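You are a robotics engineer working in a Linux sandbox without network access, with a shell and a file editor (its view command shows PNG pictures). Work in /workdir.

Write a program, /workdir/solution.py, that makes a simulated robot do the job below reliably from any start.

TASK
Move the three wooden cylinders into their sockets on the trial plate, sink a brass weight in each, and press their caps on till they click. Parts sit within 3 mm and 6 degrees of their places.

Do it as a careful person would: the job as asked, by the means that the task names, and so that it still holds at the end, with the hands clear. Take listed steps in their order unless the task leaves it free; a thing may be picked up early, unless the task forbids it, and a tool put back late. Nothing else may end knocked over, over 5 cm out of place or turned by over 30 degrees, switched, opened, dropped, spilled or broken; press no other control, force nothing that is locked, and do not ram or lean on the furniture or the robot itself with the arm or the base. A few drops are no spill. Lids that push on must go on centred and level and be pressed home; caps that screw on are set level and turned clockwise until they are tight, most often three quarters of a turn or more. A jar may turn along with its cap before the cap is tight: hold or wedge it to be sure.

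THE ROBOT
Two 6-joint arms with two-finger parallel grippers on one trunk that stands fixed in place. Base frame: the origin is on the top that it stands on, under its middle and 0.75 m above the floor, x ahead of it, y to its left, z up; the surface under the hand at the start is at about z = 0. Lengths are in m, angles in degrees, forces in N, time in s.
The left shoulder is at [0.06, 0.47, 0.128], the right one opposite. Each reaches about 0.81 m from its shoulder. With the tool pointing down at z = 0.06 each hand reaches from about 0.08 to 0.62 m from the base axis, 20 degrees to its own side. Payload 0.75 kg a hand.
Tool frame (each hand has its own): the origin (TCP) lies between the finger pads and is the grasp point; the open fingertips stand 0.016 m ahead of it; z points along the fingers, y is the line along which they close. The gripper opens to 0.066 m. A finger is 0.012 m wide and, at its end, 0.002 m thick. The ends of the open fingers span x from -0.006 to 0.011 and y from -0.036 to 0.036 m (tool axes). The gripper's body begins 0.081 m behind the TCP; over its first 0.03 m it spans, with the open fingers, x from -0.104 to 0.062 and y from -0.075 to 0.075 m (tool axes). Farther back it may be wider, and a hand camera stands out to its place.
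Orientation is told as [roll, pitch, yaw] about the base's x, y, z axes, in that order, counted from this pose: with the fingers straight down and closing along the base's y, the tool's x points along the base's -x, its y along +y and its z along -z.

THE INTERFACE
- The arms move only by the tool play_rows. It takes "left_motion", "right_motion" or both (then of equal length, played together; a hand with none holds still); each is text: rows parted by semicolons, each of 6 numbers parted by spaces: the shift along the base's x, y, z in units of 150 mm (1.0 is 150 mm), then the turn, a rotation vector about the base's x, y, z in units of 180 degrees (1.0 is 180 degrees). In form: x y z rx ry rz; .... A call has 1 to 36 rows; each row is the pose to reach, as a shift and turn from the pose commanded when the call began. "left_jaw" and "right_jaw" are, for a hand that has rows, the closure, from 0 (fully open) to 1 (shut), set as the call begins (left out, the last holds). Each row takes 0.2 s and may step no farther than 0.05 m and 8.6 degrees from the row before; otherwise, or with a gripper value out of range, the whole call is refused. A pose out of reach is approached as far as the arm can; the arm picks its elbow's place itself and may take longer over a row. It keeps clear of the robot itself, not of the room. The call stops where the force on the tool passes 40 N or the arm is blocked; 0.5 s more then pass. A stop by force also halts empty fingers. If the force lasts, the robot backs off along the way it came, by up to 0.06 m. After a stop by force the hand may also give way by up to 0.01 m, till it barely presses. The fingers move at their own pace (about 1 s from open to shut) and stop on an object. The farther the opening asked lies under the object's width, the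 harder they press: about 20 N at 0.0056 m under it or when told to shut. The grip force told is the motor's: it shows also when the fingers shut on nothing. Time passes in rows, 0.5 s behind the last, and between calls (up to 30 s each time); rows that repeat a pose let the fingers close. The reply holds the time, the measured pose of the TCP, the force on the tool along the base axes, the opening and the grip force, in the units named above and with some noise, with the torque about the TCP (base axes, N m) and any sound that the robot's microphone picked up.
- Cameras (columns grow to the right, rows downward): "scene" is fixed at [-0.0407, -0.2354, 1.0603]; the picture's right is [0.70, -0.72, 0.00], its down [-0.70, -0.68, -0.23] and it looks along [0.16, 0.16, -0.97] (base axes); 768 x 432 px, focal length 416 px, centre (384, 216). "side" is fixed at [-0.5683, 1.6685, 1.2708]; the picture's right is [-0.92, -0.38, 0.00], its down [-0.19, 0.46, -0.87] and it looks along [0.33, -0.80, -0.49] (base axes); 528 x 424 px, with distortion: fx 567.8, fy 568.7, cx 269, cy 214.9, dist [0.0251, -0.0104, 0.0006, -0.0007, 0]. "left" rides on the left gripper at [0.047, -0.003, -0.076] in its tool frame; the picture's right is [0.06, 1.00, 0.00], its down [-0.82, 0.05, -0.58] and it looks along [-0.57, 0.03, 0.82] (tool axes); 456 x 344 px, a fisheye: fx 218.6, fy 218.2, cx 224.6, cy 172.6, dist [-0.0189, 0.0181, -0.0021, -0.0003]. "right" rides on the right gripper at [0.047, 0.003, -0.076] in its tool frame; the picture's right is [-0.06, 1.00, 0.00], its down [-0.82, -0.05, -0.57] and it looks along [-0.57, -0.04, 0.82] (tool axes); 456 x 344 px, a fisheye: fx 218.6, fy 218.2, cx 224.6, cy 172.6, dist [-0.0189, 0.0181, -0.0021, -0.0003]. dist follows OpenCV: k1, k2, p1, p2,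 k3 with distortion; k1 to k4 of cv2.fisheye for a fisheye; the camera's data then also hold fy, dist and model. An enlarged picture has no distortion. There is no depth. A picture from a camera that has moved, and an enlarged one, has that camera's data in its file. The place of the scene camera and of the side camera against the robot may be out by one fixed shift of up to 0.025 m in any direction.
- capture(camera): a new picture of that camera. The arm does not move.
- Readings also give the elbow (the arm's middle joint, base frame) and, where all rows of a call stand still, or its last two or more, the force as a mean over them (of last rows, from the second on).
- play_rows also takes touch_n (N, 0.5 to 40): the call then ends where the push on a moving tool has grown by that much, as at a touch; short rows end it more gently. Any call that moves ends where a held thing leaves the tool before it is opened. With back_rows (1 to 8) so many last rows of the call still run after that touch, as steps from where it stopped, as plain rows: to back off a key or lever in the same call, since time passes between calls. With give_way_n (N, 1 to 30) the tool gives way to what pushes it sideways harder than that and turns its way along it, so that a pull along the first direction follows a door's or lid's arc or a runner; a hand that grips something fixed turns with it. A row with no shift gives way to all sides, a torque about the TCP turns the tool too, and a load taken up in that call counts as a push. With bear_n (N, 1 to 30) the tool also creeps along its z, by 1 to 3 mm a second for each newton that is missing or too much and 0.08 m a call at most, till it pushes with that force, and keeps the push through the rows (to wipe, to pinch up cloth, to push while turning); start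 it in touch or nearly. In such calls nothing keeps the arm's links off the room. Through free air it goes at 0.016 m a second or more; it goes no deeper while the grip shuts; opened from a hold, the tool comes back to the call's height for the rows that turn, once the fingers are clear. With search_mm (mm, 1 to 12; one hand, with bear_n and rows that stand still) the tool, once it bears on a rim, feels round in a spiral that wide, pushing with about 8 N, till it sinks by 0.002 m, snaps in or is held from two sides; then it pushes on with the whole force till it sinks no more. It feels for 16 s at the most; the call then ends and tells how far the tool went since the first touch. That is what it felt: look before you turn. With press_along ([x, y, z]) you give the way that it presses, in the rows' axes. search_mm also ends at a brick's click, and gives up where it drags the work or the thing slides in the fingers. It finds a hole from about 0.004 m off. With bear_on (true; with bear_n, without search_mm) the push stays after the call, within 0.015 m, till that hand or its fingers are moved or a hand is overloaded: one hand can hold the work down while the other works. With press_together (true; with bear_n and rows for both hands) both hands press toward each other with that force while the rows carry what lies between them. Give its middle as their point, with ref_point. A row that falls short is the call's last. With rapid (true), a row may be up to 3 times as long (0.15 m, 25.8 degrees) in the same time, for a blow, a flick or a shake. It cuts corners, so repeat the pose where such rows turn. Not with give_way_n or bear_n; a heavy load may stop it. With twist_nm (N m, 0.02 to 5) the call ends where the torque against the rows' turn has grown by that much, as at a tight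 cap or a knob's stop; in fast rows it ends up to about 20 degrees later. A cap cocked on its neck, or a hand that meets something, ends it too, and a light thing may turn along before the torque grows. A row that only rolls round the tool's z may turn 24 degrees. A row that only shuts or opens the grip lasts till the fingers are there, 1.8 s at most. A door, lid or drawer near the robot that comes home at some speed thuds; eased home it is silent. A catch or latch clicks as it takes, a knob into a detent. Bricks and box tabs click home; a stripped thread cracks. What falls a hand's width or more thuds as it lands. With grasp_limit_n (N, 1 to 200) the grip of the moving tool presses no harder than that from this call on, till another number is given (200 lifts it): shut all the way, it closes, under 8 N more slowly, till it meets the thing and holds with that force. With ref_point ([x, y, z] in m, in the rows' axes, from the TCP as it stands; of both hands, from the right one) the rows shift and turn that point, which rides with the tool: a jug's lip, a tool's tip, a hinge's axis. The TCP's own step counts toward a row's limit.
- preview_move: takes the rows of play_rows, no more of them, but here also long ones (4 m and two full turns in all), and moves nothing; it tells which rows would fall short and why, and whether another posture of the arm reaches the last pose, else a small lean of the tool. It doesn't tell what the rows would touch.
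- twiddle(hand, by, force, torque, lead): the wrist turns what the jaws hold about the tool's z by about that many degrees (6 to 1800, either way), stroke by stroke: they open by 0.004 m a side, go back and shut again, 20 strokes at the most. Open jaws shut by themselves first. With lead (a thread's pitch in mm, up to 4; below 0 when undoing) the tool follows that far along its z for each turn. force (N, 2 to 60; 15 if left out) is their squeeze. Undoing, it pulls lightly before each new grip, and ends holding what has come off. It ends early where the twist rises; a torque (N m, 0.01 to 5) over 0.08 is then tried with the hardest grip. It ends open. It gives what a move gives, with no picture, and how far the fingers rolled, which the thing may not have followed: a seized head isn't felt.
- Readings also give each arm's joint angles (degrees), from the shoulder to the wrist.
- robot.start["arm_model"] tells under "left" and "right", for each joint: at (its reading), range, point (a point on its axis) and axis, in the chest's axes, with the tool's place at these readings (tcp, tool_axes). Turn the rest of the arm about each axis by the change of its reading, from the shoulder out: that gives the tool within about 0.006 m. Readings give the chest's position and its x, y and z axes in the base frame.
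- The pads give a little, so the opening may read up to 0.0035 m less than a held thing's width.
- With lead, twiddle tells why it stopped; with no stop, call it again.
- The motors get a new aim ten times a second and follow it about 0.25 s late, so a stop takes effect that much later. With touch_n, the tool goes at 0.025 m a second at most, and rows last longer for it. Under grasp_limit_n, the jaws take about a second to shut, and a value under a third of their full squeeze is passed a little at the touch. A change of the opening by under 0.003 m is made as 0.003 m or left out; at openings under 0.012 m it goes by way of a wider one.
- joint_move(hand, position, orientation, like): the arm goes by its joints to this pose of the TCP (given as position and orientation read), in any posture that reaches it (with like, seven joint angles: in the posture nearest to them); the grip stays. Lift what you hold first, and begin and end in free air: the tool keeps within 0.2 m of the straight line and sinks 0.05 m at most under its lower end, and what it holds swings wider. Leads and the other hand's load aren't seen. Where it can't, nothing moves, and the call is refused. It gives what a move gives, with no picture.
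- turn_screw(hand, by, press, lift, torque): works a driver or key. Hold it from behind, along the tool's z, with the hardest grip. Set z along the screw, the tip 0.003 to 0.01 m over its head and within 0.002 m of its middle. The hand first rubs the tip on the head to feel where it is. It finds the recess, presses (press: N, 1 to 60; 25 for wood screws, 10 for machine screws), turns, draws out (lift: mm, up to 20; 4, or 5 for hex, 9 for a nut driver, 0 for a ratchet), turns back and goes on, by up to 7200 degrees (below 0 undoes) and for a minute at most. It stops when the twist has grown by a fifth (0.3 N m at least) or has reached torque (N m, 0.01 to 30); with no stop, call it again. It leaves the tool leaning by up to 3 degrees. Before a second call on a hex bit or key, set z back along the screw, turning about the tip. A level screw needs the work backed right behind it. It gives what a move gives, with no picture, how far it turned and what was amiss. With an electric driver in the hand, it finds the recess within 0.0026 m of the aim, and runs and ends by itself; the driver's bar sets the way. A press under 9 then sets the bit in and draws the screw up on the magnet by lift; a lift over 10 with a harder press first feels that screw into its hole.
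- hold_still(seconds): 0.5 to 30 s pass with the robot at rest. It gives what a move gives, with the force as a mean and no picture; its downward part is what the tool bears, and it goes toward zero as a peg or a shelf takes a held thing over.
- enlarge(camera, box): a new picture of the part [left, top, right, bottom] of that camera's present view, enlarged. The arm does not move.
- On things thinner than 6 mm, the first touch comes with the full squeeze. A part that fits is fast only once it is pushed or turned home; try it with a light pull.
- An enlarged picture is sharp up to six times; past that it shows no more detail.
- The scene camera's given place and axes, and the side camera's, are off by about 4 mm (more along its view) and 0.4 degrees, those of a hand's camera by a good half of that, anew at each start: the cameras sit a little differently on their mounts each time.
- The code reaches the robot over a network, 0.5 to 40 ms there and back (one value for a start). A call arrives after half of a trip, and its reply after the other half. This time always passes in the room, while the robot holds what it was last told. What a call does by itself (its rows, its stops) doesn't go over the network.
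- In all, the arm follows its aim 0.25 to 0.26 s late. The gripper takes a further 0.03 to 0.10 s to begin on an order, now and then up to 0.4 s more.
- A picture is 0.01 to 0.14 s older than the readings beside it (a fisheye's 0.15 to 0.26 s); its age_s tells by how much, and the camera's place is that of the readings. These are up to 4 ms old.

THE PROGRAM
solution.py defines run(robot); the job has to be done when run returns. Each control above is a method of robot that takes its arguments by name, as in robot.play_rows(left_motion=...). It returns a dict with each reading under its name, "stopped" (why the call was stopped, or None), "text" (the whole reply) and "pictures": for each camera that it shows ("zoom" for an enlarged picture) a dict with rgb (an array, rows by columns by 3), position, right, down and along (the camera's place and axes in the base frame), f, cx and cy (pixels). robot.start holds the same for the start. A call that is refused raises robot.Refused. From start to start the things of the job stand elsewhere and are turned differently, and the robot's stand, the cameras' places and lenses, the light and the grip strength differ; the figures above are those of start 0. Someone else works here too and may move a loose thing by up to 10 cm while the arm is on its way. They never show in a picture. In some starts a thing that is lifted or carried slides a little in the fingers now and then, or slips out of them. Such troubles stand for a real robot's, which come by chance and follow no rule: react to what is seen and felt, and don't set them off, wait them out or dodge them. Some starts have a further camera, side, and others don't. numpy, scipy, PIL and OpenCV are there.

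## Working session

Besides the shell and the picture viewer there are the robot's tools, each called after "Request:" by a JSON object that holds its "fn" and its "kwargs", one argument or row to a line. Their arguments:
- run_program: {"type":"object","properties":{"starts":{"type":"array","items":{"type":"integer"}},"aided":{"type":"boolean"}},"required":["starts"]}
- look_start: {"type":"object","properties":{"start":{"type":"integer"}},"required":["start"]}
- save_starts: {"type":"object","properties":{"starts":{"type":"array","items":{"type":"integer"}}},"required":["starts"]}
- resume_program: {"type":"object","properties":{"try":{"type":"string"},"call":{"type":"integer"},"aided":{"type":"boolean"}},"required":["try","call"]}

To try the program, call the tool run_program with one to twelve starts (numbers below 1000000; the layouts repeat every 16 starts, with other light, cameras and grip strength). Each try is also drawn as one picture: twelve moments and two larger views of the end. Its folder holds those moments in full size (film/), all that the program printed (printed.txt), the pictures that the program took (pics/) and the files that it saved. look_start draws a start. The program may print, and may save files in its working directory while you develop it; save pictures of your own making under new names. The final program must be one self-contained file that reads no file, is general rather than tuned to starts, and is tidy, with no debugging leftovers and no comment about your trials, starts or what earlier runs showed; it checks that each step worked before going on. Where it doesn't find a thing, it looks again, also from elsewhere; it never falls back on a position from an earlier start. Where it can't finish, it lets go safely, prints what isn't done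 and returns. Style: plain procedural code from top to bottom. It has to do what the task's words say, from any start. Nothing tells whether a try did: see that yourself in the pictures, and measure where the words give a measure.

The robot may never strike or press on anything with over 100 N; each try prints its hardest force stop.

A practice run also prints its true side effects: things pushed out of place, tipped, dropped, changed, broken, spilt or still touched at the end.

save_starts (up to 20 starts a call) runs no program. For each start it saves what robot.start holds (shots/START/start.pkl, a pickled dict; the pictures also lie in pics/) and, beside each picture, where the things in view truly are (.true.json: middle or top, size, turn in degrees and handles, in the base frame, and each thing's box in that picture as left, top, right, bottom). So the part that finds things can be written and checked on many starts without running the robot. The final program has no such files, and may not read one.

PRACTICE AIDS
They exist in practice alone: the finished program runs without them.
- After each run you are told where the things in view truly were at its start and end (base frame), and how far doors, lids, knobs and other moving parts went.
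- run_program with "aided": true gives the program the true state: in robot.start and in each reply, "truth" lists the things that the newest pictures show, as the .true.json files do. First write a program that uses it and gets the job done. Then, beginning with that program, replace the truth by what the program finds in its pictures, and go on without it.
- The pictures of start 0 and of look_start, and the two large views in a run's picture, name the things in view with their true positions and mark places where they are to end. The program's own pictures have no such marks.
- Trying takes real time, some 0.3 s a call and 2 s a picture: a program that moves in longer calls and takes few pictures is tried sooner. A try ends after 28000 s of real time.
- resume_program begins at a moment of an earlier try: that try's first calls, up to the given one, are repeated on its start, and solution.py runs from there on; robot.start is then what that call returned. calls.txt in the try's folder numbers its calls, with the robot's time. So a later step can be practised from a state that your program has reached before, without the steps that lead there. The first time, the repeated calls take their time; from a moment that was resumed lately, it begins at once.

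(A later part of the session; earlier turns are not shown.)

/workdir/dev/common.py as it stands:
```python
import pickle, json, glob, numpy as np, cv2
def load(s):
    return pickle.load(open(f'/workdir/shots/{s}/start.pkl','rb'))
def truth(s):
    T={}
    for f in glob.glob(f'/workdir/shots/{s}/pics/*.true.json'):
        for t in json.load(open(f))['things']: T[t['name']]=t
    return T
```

View /workdir/tmp/sc0.png

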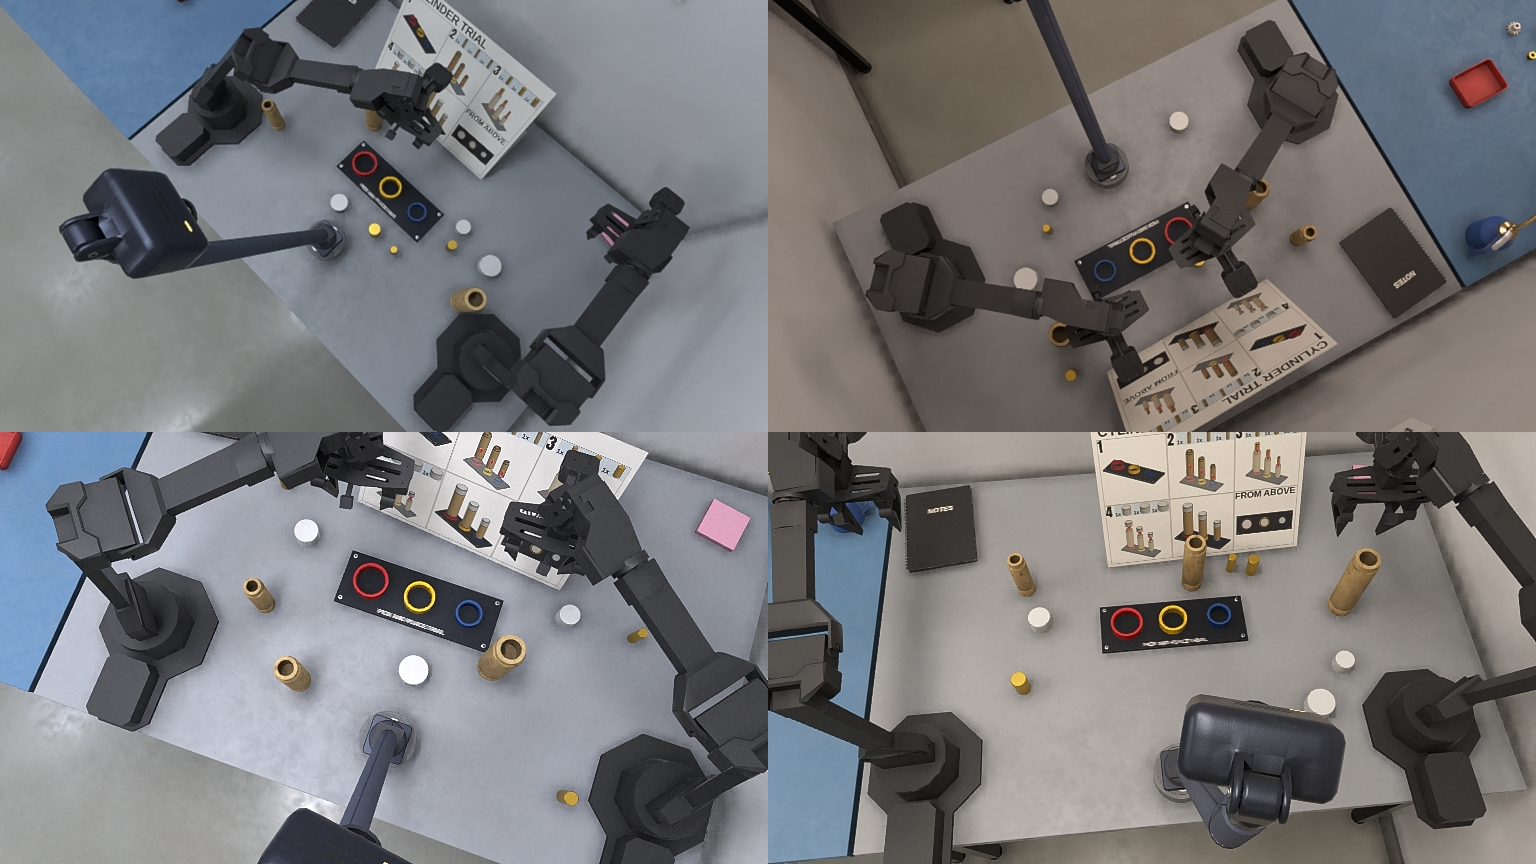

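View /workdir/tmp/sc1.png

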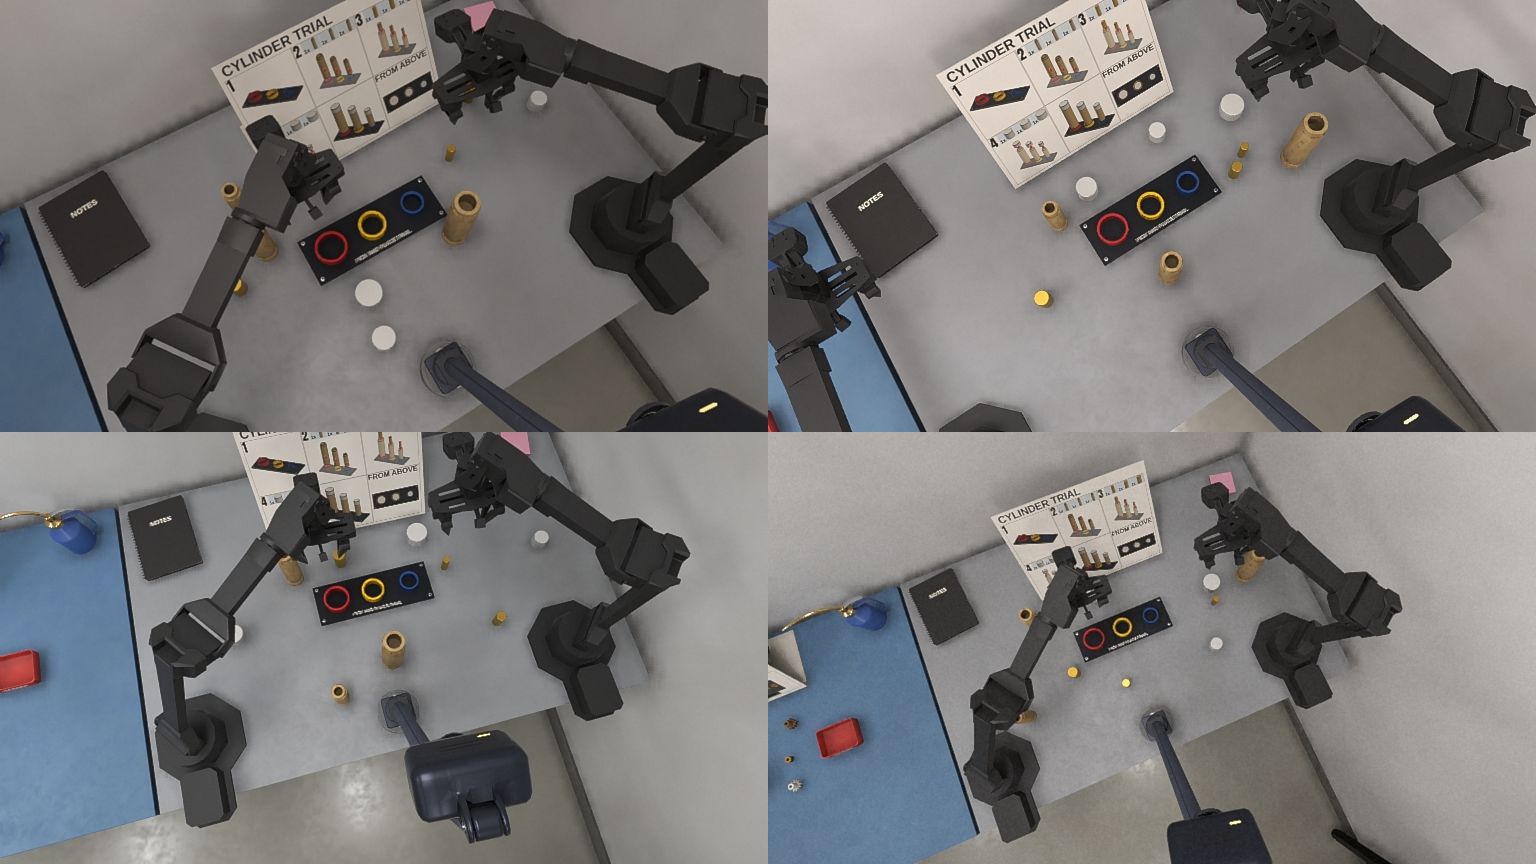

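View /workdir/tmp/sc2.png

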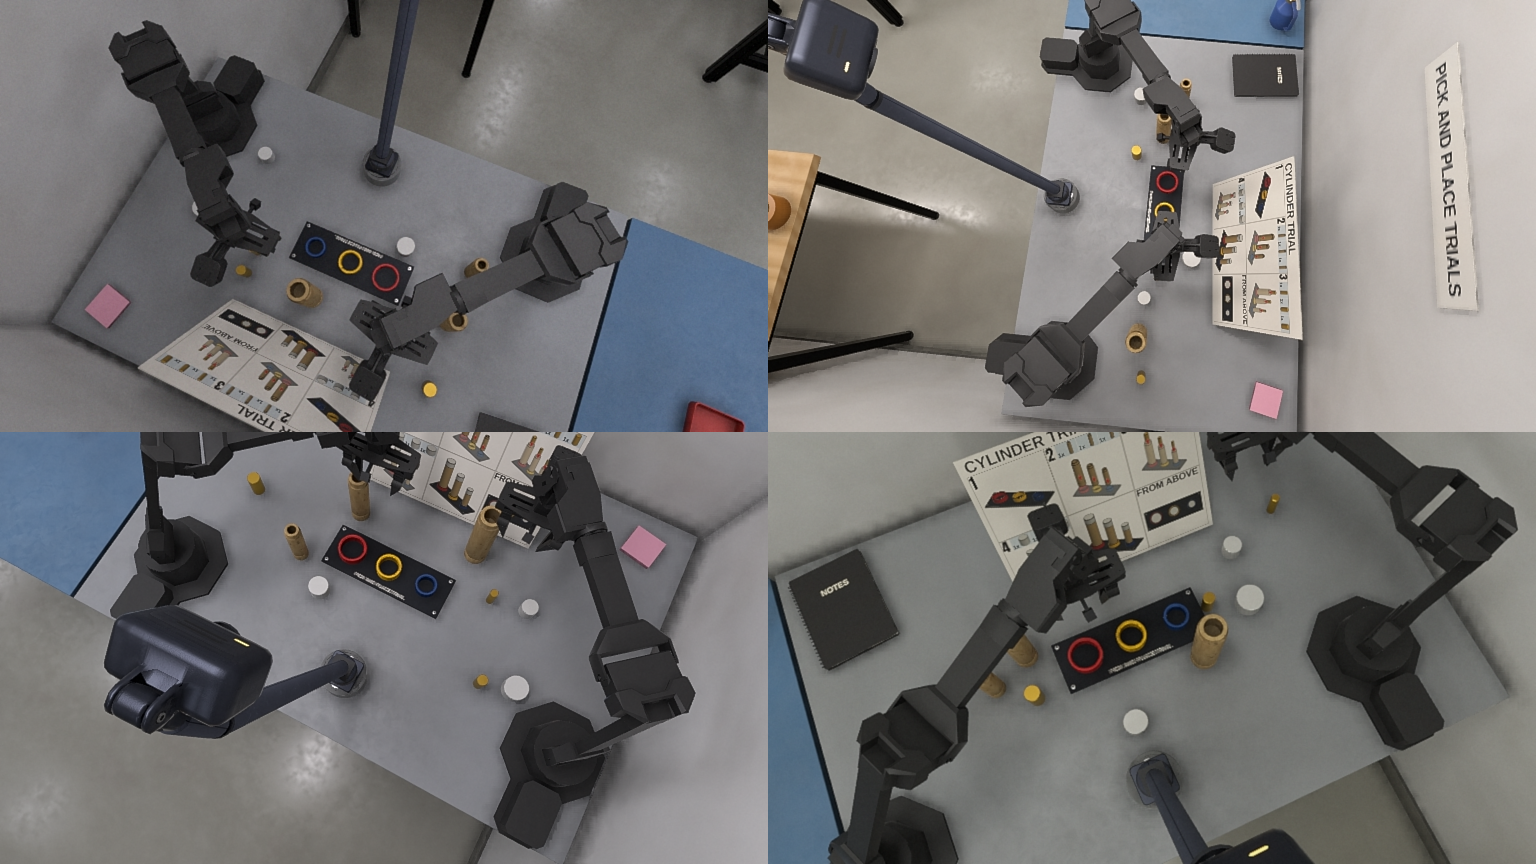

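View /workdir/tmp/sc3.png

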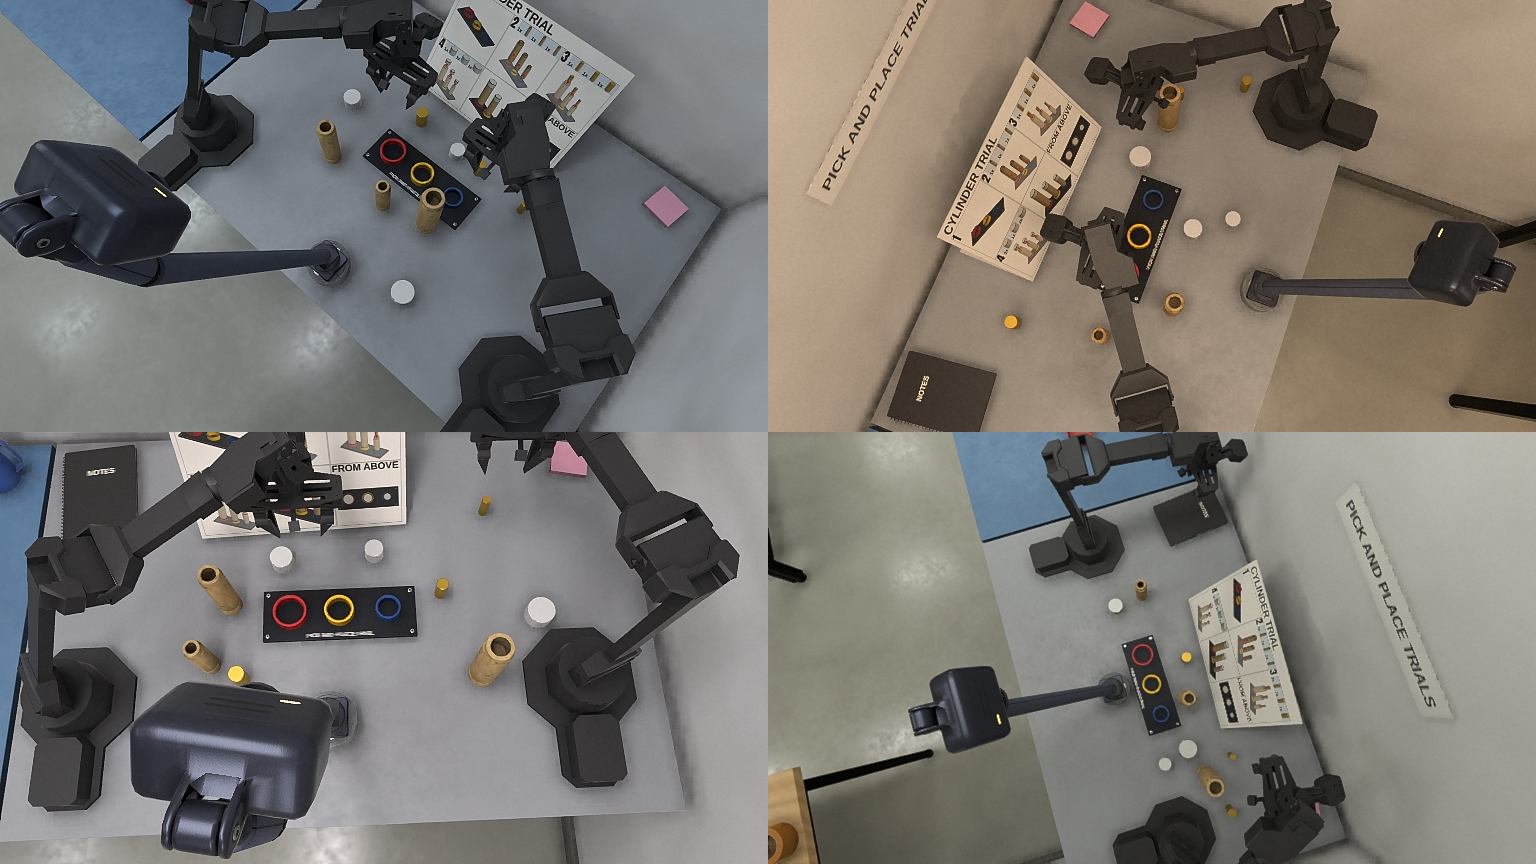

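```bash
cd /workdir; cat > solution.py <<'E'
import numpy as np, pickle
def run(robot):
    s=robot.start
    print(s.get('truth'))
    out=[]
    def z(cam,box):
        r=robot.enlarge(camera=cam,box=[int(b) for b in box])
        p=r['pictures']['zoom']
        print(box,p['rgb'].shape,{k:v for k,v in p.items() if k!='rgb'},r['time'])
        print(r['text'])
        return r
    z('scene',[160,0,420,190])
    z('scene',[250,30,330,100])
    z('scene',[320,0,400,70])
    z('scene',[210,100,300,180])
    z('scene',[280,80,360,150])
    z('scene',[305,150,460,270])
    z('scene',[250,165,350,240])
    z('scene',[440,85,570,185])
    z('scene',[440,85,500,185])
    z('side',[200,180,330,290])
    z('side',[200,200,288,270])
E
```

```text
(no output)
```

Request:
{"fn": "run_program", "kwargs": {
  "starts": [5],
  "aided": true
}}

```text
start 5: the program crashed; ended at 0 s after 1 calls; force stops 0; side effects: none; picture: runs/002_start5/film.png
truly, at the start (base frame, m): tall wooden cylinder middle [0.242, -0.398, 0.09], turned -1.0 degrees; large brass weight middle [0.265, 0.219, 0.026], turned 24.0 degrees; medium wooden cylinder middle [0.173, -0.024, 0.075], turned 127.0 degrees; medium brass weight middle [0.281, -0.266, 0.026], turned 167.0 degrees; short wooden cylinder middle [0.392, 0.113, 0.06], turned -100.0 degrees; small brass weight middle [0.31, -0.308, 0.026], turned 109.0 degrees; large cylinder cap middle [0.412, -0.35, 0.016], turned 165.0 degrees; medium cylinder cap middle [0.422, 0.024, 0.016], turned 109.0 degrees; small cylinder cap middle [0.451, -0.175, 0.016], turned 4.0 degrees; notebook middle [0.605, 0.43, 0.007], turned -84.0 degrees; oil can middle [0.645, 0.67, 0.093], turned -75.0 degrees; scrap tray middle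 [0.335, 0.83, 0.013], turned -90.0 degrees
truly, at the end (base frame, m): tall wooden cylinder middle [0.242, -0.398, 0.09], turned -1.0 degrees; large brass weight middle [0.265, 0.219, 0.026], turned 24.0 degrees; medium wooden cylinder middle [0.173, -0.024, 0.075], turned 127.0 degrees; medium brass weight middle [0.281, -0.266, 0.026], turned 167.0 degrees; short wooden cylinder middle [0.392, 0.113, 0.06], turned -100.0 degrees; small brass weight middle [0.31, -0.308, 0.026], turned 109.0 degrees; large cylinder cap middle [0.412, -0.35, 0.016], turned 165.0 degrees; medium cylinder cap middle [0.422, 0.024, 0.016], turned 109.0 degrees; small cylinder cap middle [0.451, -0.175, 0.016], turned 4.0 degrees; notebook middle [0.605, 0.43, 0.007], turned -84.0 degrees; oil can middle [0.645, 0.67, 0.093], turned -75.0 degrees; scrap tray middle [0.335, 0.83, 0.013], turned -90.0 degrees
[{'name': 'tall wooden cylinder', 'centre': [0.242, -0.398, 0.09], 'size': [0.052, 0.052, 0.18], 'yaw': -1.0, 'tilt': 0, 'foot_top_z': [0.0, 0.18]}, {'name': 'large brass weight', 'centre': [0.265, 0.219, 0.026], 'size': [0.03, 0.03, 0.051], 'yaw': 24.0, 'tilt': 0, 'foot_top_z': [0.0, 0.051]}, {'name': 'medium wooden cylinder', 'centre': [0.173, -0.024, 0.075], 'size': [0.044, 0.044, 0.15], 'yaw': 127.0, 'tilt': 0, 'foot_top_z': [0.0, 0.15]}, {'name': 'medium brass weight', 'centre': [0.281, -0.266, 0.026], 'size': [0.024, 0.024, 0.051], 'yaw': 167.0, 'tilt': 0, 'foot_top_z': [0.0, 0.051]}, {'name': 'short wooden cylinder', 'centre': [0.392, 0.113, 0.06], 'size': [0.036, 0.036, 0.12], 'yaw': -100.0, 'tilt': 0, 'foot_top_z': [0.0, 0.12]}, {'name': 'small brass weight', 'centre': [0.31, -0.308, 0.026], 'size': [0.018, 0.018, 0.051], 'yaw': 109.0, 'tilt': 0, 'foot_top_z': [0.0, 0.051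]}, {'name': 'large cylinder cap', 'centre': [0.412, -0.35, 0.016], 'size': [0.053, 0.053, 0.032], 'yaw': 165.0, 'tilt': 0, 'foot_top_z': [0.0, 0.032]}, {'name': 'medium cylinder cap', 'centre': [0.422, 0.024, 0.016], 'size': [0.045, 0.045, 0.032], 'yaw': 109.0, 'tilt': 0, 'foot_top_z': [0.0, 0.032]}, {'name': 'small cylinder cap', 'centre': [0.451, -0.175, 0.016], 'size': [0.037, 0.037, 0.032], 'yaw': 4.0, 'tilt': 0, 'foot_top_z': [0.0, 0.032]}, {'name': 'notebook', 'centre': [0.605, 0.43, 0.007], 'size': [0.155, 0.21, 0.013], 'yaw': -84.0, 'tilt': 0, 'foot_top_z': [0.0, 0.013]}, {'name': 'oil can', 'centre': [0.645, 0.67, 0.093], 'size': [0.186, 0.078, 0.186], 'yaw': -75.0, 'tilt': 0, 'foot_top_z': [0.0, 0.186], 'handles': [[0.669, 0.582, 0.06]]}, {'name': 'scrap tray', 'centre': [0.335, 0.83, 0.013], 'size': [0.11, 0.085, 0.026], 'yaw': -90.0, 'tilt': 0, 'foot_top_z': [0.0, 0.026]}]
Traceback (most recent call last):
  File "solution.py", line 12, in run
    z('scene',[160,0,420,190])
    ~^^^^^^^^^^^^^^^^^^^^^^^^^
  File "solution.py", line 9, in z
    print(box,p['rgb'].shape,{k:v for k,v in p.items() if k!='rgb'},r['time'])
                                                                    ~^^^^^^^^
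KeyError: 'time'
```

```bash
cd /workdir; sed -i "s/,r\['time'\])/,list(r))/; s/print(s.get('truth'))/pass/" solution.py
```

```text
(no output)
```

Request:
{"fn": "run_program", "kwargs": {
  "starts": [5],
  "aided": true
}}

```text
start 5: the program ran to its end; ended at 1 s after 11 calls; force stops 0; side effects: none; picture: runs/003_start5/film.png
truly, at the start (base frame, m): tall wooden cylinder middle [0.242, -0.398, 0.09], turned -1.0 degrees; large brass weight middle [0.265, 0.219, 0.026], turned 24.0 degrees; medium wooden cylinder middle [0.173, -0.024, 0.075], turned 127.0 degrees; medium brass weight middle [0.281, -0.266, 0.026], turned 167.0 degrees; short wooden cylinder middle [0.392, 0.113, 0.06], turned -100.0 degrees; small brass weight middle [0.31, -0.308, 0.026], turned 109.0 degrees; large cylinder cap middle [0.412, -0.35, 0.016], turned 165.0 degrees; medium cylinder cap middle [0.422, 0.024, 0.016], turned 109.0 degrees; small cylinder cap middle [0.451, -0.175, 0.016], turned 4.0 degrees; notebook middle [0.605, 0.43, 0.007], turned -84.0 degrees; oil can middle [0.645, 0.67, 0.093], turned -75.0 degrees; scrap tray middle [0.335, 0.83, 0.013], turned -90.0 degrees
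truly, at the end (base frame, m): tall wooden cylinder middle [0.242, -0.398, 0.09], turned -1.0 degrees; large brass weight middle [0.265, 0.219, 0.026], turned 24.0 degrees; medium wooden cylinder middle [0.173, -0.024, 0.075], turned 127.0 degrees; medium brass weight middle [0.281, -0.266, 0.026], turned 167.0 degrees; short wooden cylinder middle [0.392, 0.113, 0.06], turned -100.0 degrees; small brass weight middle [0.31, -0.308, 0.026], turned 109.0 degrees; large cylinder cap middle [0.412, -0.35, 0.016], turned 165.0 degrees; medium cylinder cap middle [0.422, 0.024, 0.016], turned 109.0 degrees; small cylinder cap middle [0.451, -0.175, 0.016], turned 4.0 degrees; notebook middle [0.605, 0.43, 0.007], turned -84.0 degrees; oil can middle [0.645, 0.67, 0.093], turned -75.0 degrees; scrap tray middle [0.335, 0.83, 0.013], turned -90.0 degrees
', 'pictures']
6.17 times; it has an f, cx and cy of its own
[305, 150, 460, 270] (432, 768, 3) {'position': array([0.0591, 0.0976, 1.0936]), 'right': array([-0.5424, -0.8402,  0.    ]), 'down': array([-0.8094,  0.5225, -0.2682]), 'along': array([ 0.2253, -0.1454, -0.9634]), 'f': 1888.4, 'cx': 389.4, 'cy': 237.6, 'age_s': 0.022} ['stopped', 'text', '3.60 times; it has an f, cx and cy of its own', 'truth', 'pictures']
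3.60 times; it has an f, cx and cy of its own
[250, 165, 350, 240] (432, 768, 3) {'position': array([0.0591, 0.0976, 1.0936]), 'right': array([-0.5424, -0.8402,  0.    ]), 'down': array([-0.8094,  0.5225, -0.2682]), 'along': array([ 0.2253, -0.1454, -0.9634]), 'f': 3021.4, 'cx': 867.8, 'cy': 293.8, 'age_s': 0.039} ['stopped', 'text', '5.76 times; it has an f, cx and cy of its own', 'truth', 'pictures']
5.76 times; it has an f, cx and cy of its own
[440, 85, 570, 185] (432, 768, 3) {'position': array([0.0591, 0.0976, 1.0936]), 'right': array([-0.5424, -0.8402,  0.    ]), 'down': array([-0.8094,  0.5225, -0.2682]), 'along': array([ 0.2253, -0.1454, -0.9634]), 'f': 2266.1, 'cx': -138.7, 'cy': 565.9, 'age_s': 0.022} ['stopped', 'text', '4.32 times; it has an f, cx and cy of its own', 'truth', 'pictures']
4.32 times; it has an f, cx and cy of its own
[440, 85, 500, 185] (432, 768, 3) {'position': array([0.0591, 0.0976, 1.0936]), 'right': array([-0.5424, -0.8402,  0.    ]), 'down': array([-0.8094,  0.5225, -0.2682]), 'along': array([ 0.2253, -0.1454, -0.9634]), 'f': 2266.1, 'cx': 12.5, 'cy': 565.9, 'age_s': 0.039} ['stopped', 'text', '4.32 times; it has an f, cx and cy of its own', 'truth', 'pictures']
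4.32 times; it has an f, cx and cy of its own
[200, 180, 330, 290] (425, 528, 3) {'position': array([-0.3523,  0.5852,  0.6443]), 'right': array([-0.7754, -0.6315,  0.    ]), 'down': array([-0.3015,  0.3701, -0.8787]), 'along': array([ 0.5549, -0.6813, -0.4774]), 'f': 2198.8, 'cx': 279.4, 'cy': 134.8, 'age_s': 0.017} ['stopped', 'text', '3.87 times; it has an f, cx and cy of its own', 'truth', 'pictures']
3.87 times; it has an f, cx and cy of its own
[200, 200, 288, 270] (425, 528, 3) {'position': array([-0.3523,  0.5852,  0.6443]), 'right': array([-0.7754, -0.6315,  0.    ]), 'down': array([-0.3015,  0.3701, -0.8787]), 'along': array([ 0.5549, -0.6813, -0.4774]), 'f': 3409.7, 'cx': 414.0, 'cy': 92.1, 'age_s': 0.033} ['stopped', 'text', '6.01 times; it has an f, cx and cy of its own', 'truth', 'pictures']
6.01 times; it has an f, cx and cy of its own
```

```bash
cd /workdir; ls -R runs/003_start5; cat runs/003_start5/calls.txt; cat > dev/tile.py <<'E'
import sys,cv2,numpy as np
def tile(ims,cols,out,w=None):
    h=max(i.shape[0] for i in ims); W=max(i.shape[1] for i in ims)
    rows=(len(ims)+cols-1)//cols
    o=np.zeros((rows*h,cols*W,3),np.uint8)
    for k,i in enumerate(ims):
        o[k//cols*h:k//cols*h+i.shape[0],k%cols*W:k%cols*W+i.shape[1]]=i
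    if w: o=cv2.resize(o,(w,int(o.shape[0]*w/o.shape[1])),interpolation=cv2.INTER_AREA)
    cv2.imwrite(out,o)
if __name__=='__main__':
    ims=[]
    for f in sys.argv[3:]:
        i=cv2.imread(f); cv2.putText(i,f.split('/')[-1],(3,12),0,0.45,(0,255,255),1); ims.append(i)
    tile(ims,int(sys.argv[2]),sys.argv[1])
E
P=runs/003_start5/pics; python3 dev/tile.py tmp/a.png 2 $(ls $P/*zoom*.png | head -6);  python3 dev/tile.py tmp/b.png 2 $(ls $P/*zoom*.png | tail -5)
```

```text
runs/003_start5:
calls.txt
film
film.png
pics
printed.txt
solution.py

runs/003_start5/film:
00_0s.png
01_0s.png
02_0s.png
03_0s.png
04_0s.png
05_0s.png
06_1s.png
07_1s.png
08_1s.png
09_1s.png
10_1s.png
11_1s.png

runs/003_start5/pics:
000_left.json
000_left.png
000_right.json
000_right.png
000_scene.json
000_scene.png
000_side.json
000_side.png
001_zoom.json
001_zoom.png
002_zoom.json
002_zoom.png
003_zoom.json
003_zoom.png
004_zoom.json
004_zoom.png
005_zoom.json
005_zoom.png
006_zoom.json
006_zoom.png
007_zoom.json
007_zoom.png
008_zoom.json
008_zoom.png
009_zoom.json
009_zoom.png
010_zoom.json
010_zoom.png
011_zoom.json
011_zoom.png
1 0.1 s enlarge
2 0.1 s enlarge
3 0.2 s enlarge
4 0.2 s enlarge
5 0.3 s enlarge
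6 0.3 s enlarge
7 0.4 s enlarge
8 0.4 s enlarge
9 0.5 s enlarge
10 0.5 s enlarge
11 0.6 s enlarge
```

View /workdir/tmp/a.png

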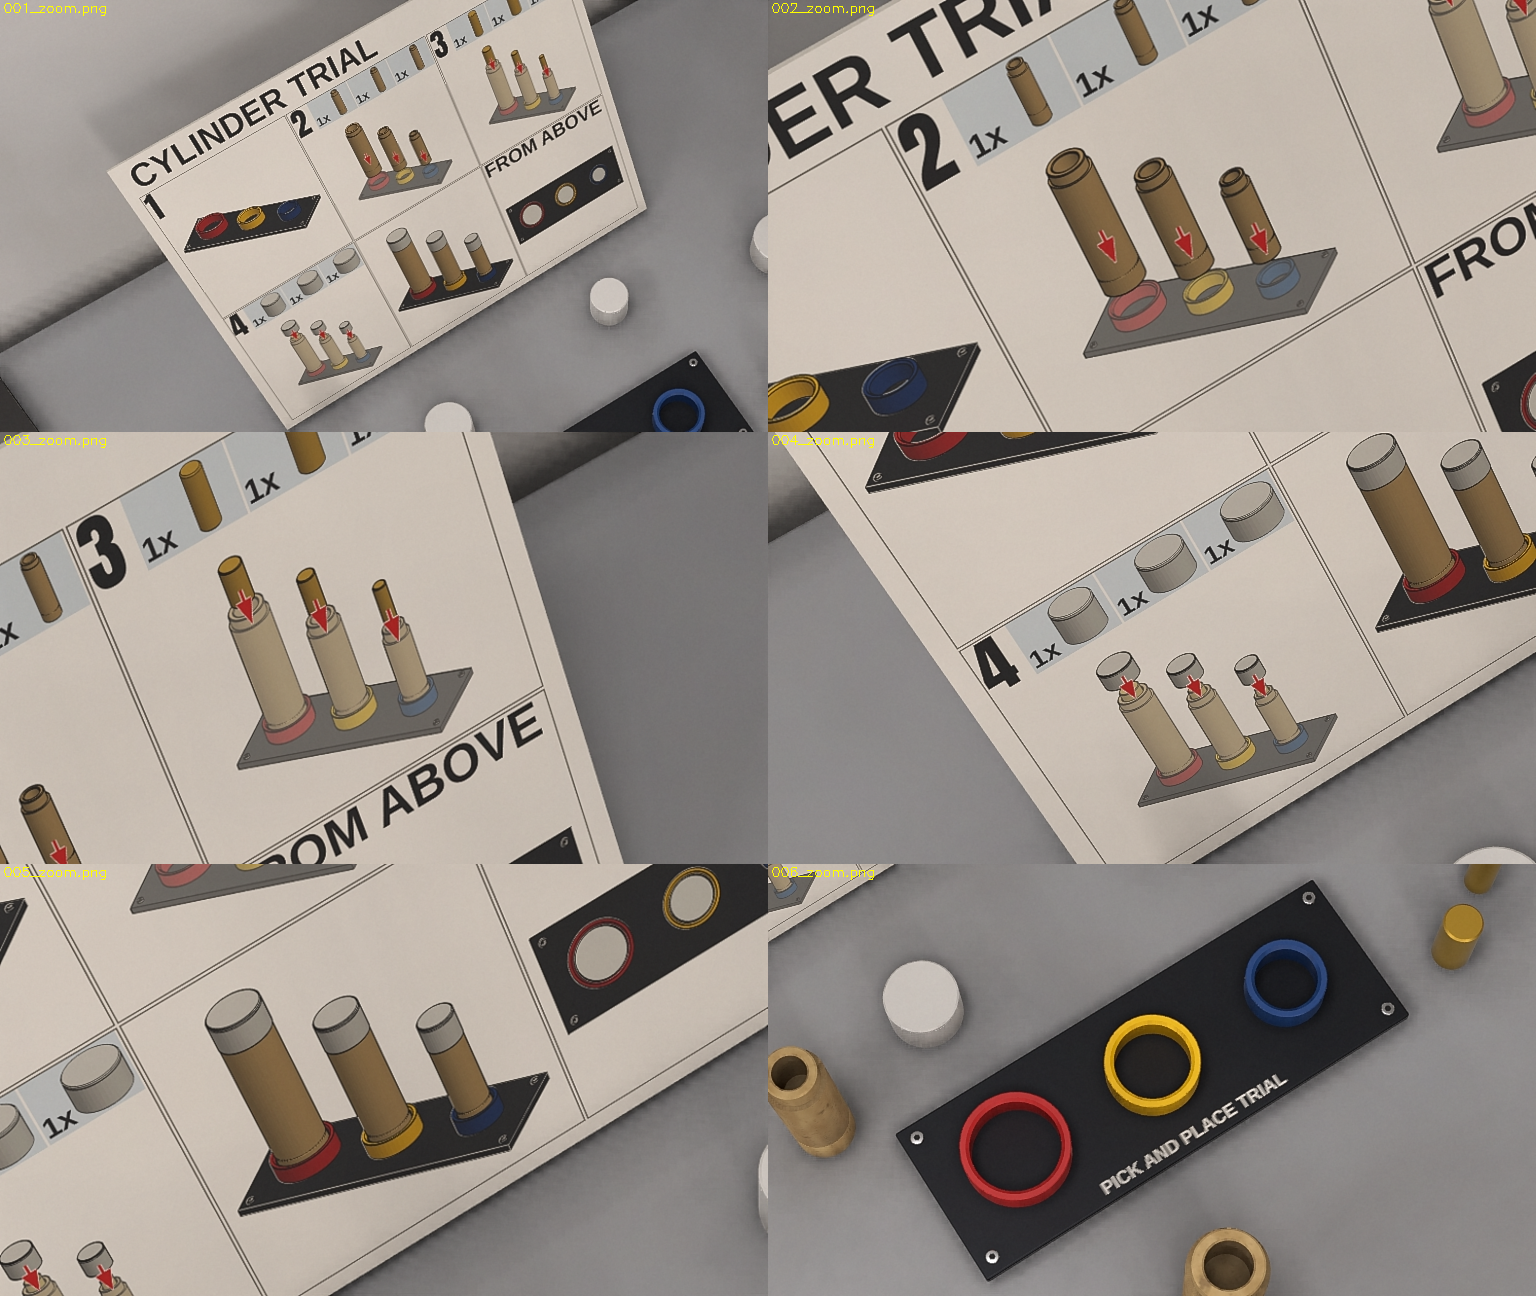

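View /workdir/tmp/b.png

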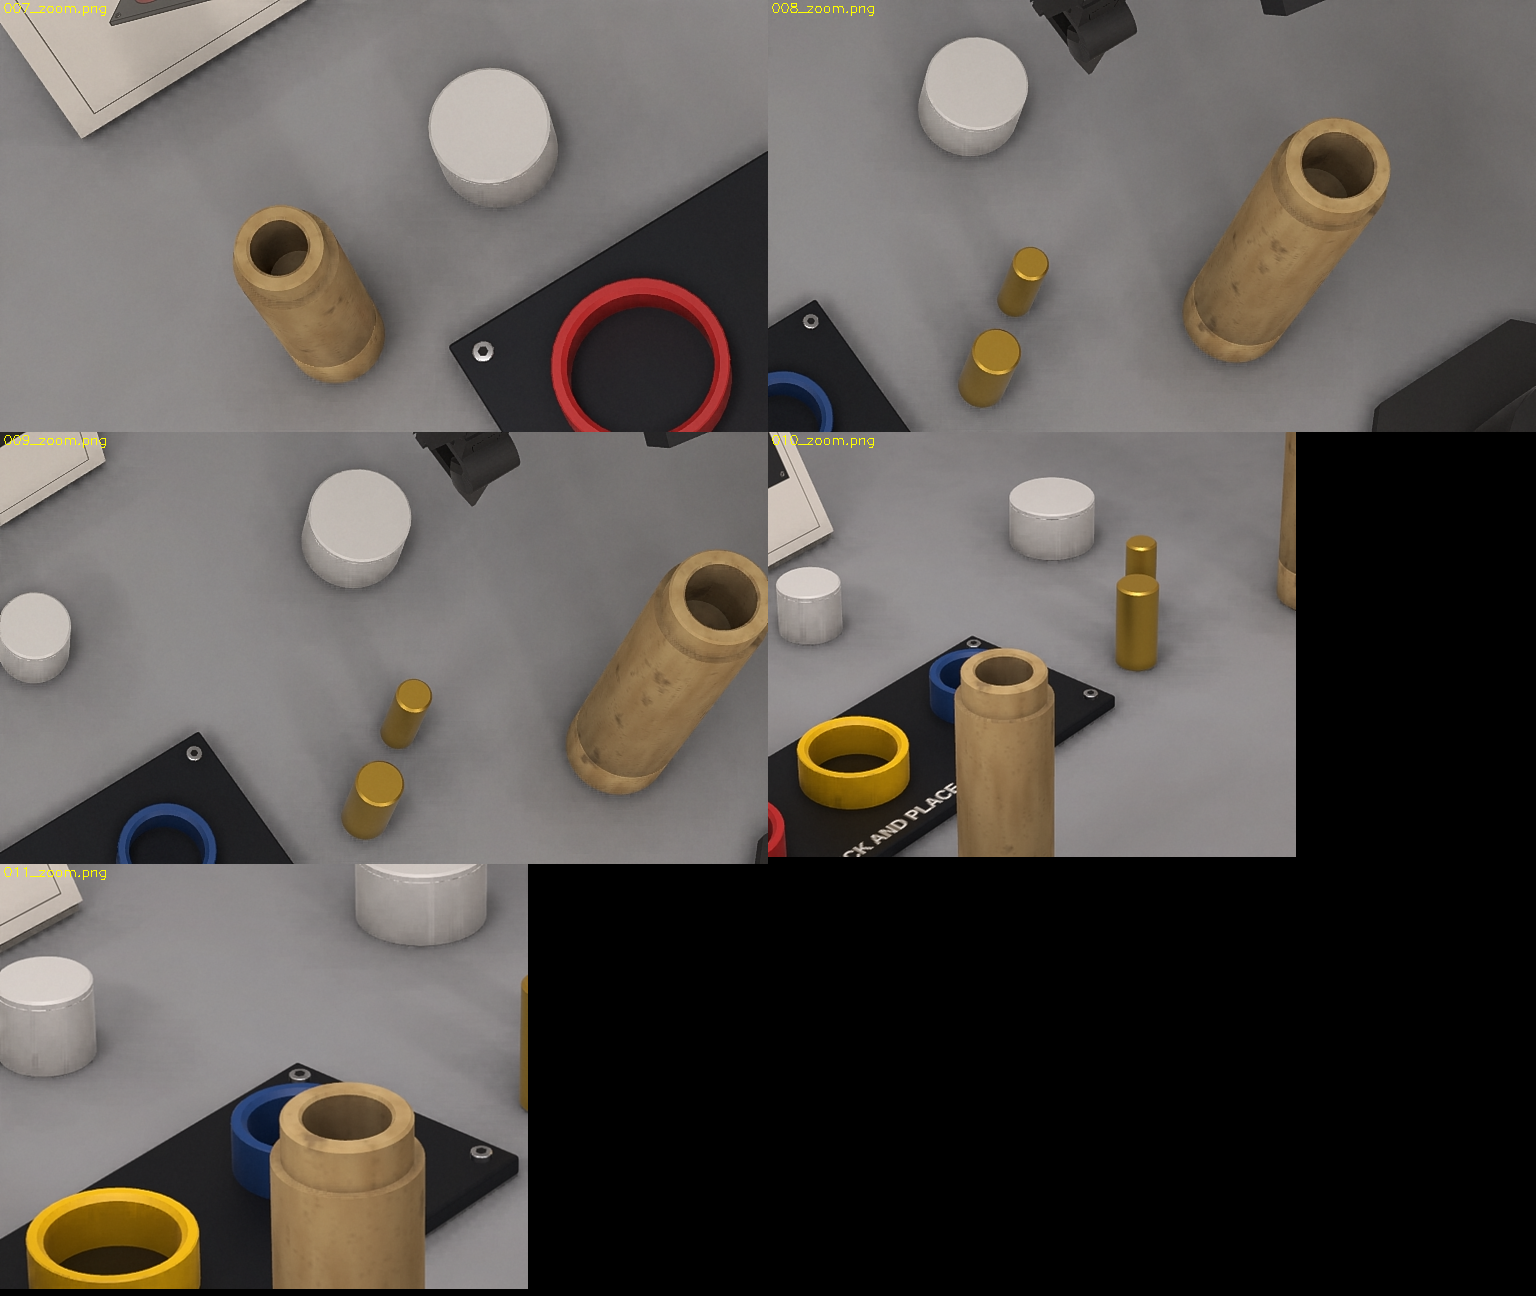

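View /workdir/runs/003_start5/film.png

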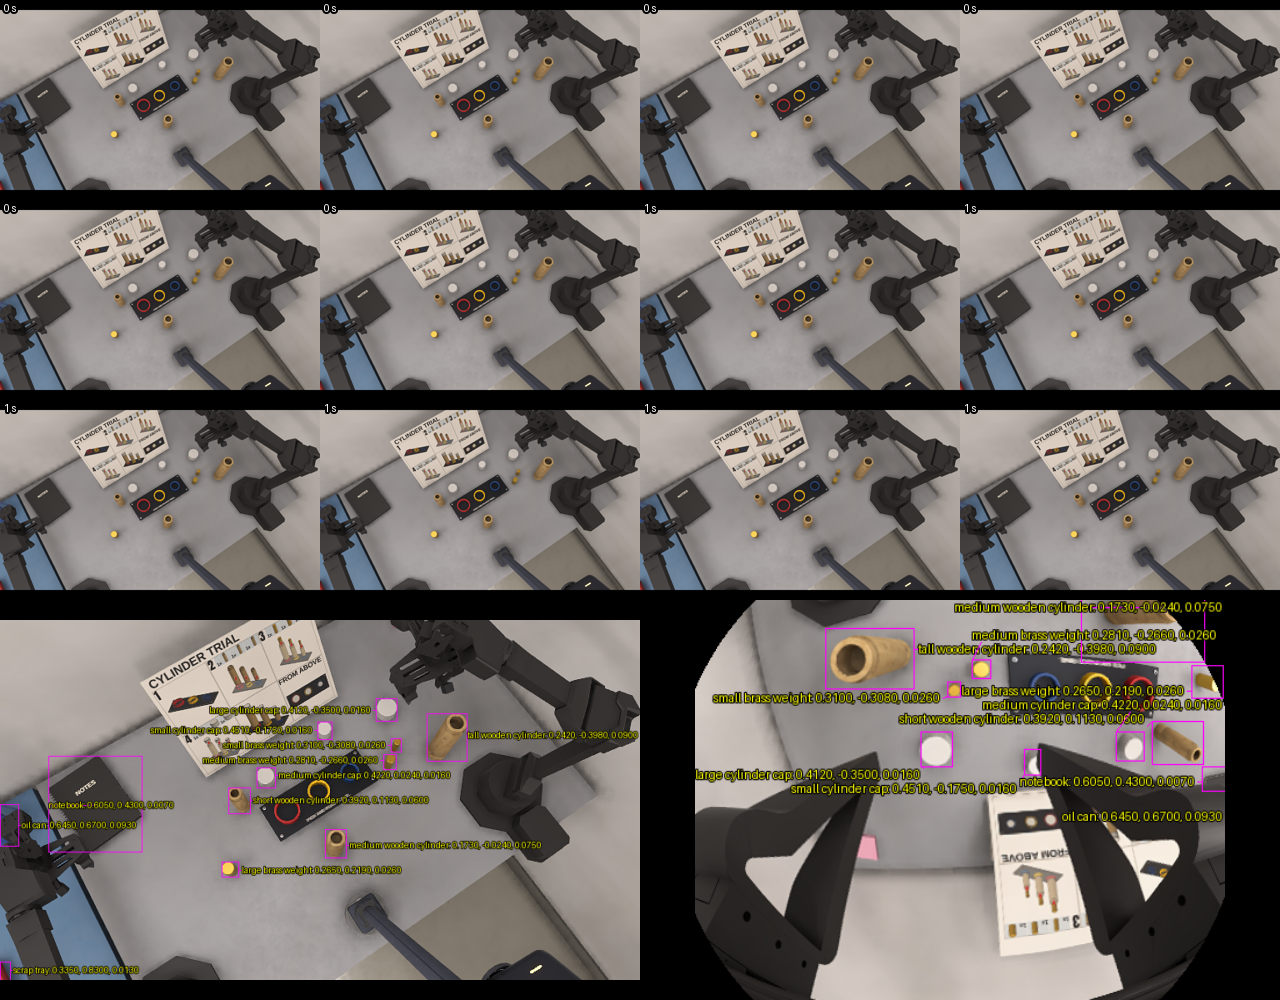

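```bash
cd /workdir
cat > solution.py <<'E'
import numpy as np, pickle, time
from scipy.spatial.transform import Rotation as Ro
R0=np.diag([-1.,1,-1])
LOG=[]
def run(robot):
    S=dict(robot.start)
    LOG.append(('start',{},robot.start))
    def call(name,tag='',**k):
        t=time.time(); r=getattr(robot,name)(**k); k['tag']=tag
        LOG.append((name,k,r)); 
        if 'left_position' in r: S.update(r)
        return r
    def pose(h): return np.array(S[h+'_position']),Ro.from_euler('xyz',S[h+'_orientation'],degrees=True).as_matrix()@R0
    def rel(h,d,w=(0,0,0),n=None,hold=1,tag='',**k):
        d=np.array(d,float);w=np.array(w,float)
        n=n or int(max(1,np.ceil(max(np.linalg.norm(d)/0.03,np.degrees(np.linalg.norm(w))/7))))
        rows=[np.r_[d/0.15,w/np.pi]*min(1,(i+1)/n) for i in range(n+hold)]
        return call('play_rows',tag=tag,**{h+'_motion':'; '.join(' '.join('%.6f'%v for v in r) for r in rows)},**k)
    def go(h,p,yaw,tilt=0,**k):
        R=Ro.from_euler('yz',[-tilt,yaw],degrees=True).as_matrix()@R0
        p0,Ra=pose(h)
        r=rel(h,np.array(p)-p0,Ro.from_matrix(R@Ra.T).as_rotvec(),**k)
        p0,Ra=pose(h)
        print('go',h,p,yaw,tilt,'err',np.round((p0-p)*1e3,1),np.round(Ro.from_matrix(Ra@R.T).as_rotvec(degrees=True),1),S[h+'_contact_force'],r['stopped'])
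        return r
    r=go('right',[0.3,-0.47,0.32],0)
    print(r['text'],list(r),list(r['pictures']))
    go('left',[0.33,0.4,0.28],0)
    for p,yaw,tilt in [([0.28,0.1,0.24],0,0),([0.28,0.1,0.24],-30,0),([0.28,0.1,0.24],-60,0),([0.28,0.1,0.24],-90,0),([0.28,0.1,0.24],-60,0),([0.28,0.1,0.24],-60,15),([0.25,0.17,0.24],-60,20),([0.25,0.17,0.24],-60,0),([0.2,0.25,0.3],-60,0),([0.25,0.17,0.24],-60,-15),([0.3,0.06,0.2],-40,0)]:
        go('left',p,yaw,tilt)
        r=call('capture',camera='left')
    print(r['text'])
    call('enlarge',camera='left',box=[114,0,342,172])
    r=call('enlarge',camera='left',box=[171,20,285,106])
    print(r['text'],{k:v for k,v in r['pictures']['zoom'].items() if k!='rgb'})
    for ax in range(3):
        for sg in (1,1,1,1,1,1,-1,-1,-1,-1,-1,-1,-1,-1,-1,-1,1,1,1,1):
            d=np.zeros(3);d[ax]=0.001*sg
            rel('left',d,tag='step')
            print(ax,sg,S['left_position'],S['left_orientation'],S['left_joint angles'],S['left_contact_force'])
    print(call('hold_still',seconds=3)['text'])
    print(call('preview_move',left_motion='0 -1 0 0 0 0; 0 -2 0 0 0 0')['text'])
    pickle.dump(LOG,open('log.pkl','wb'))
E
```

```text
(no output)
```

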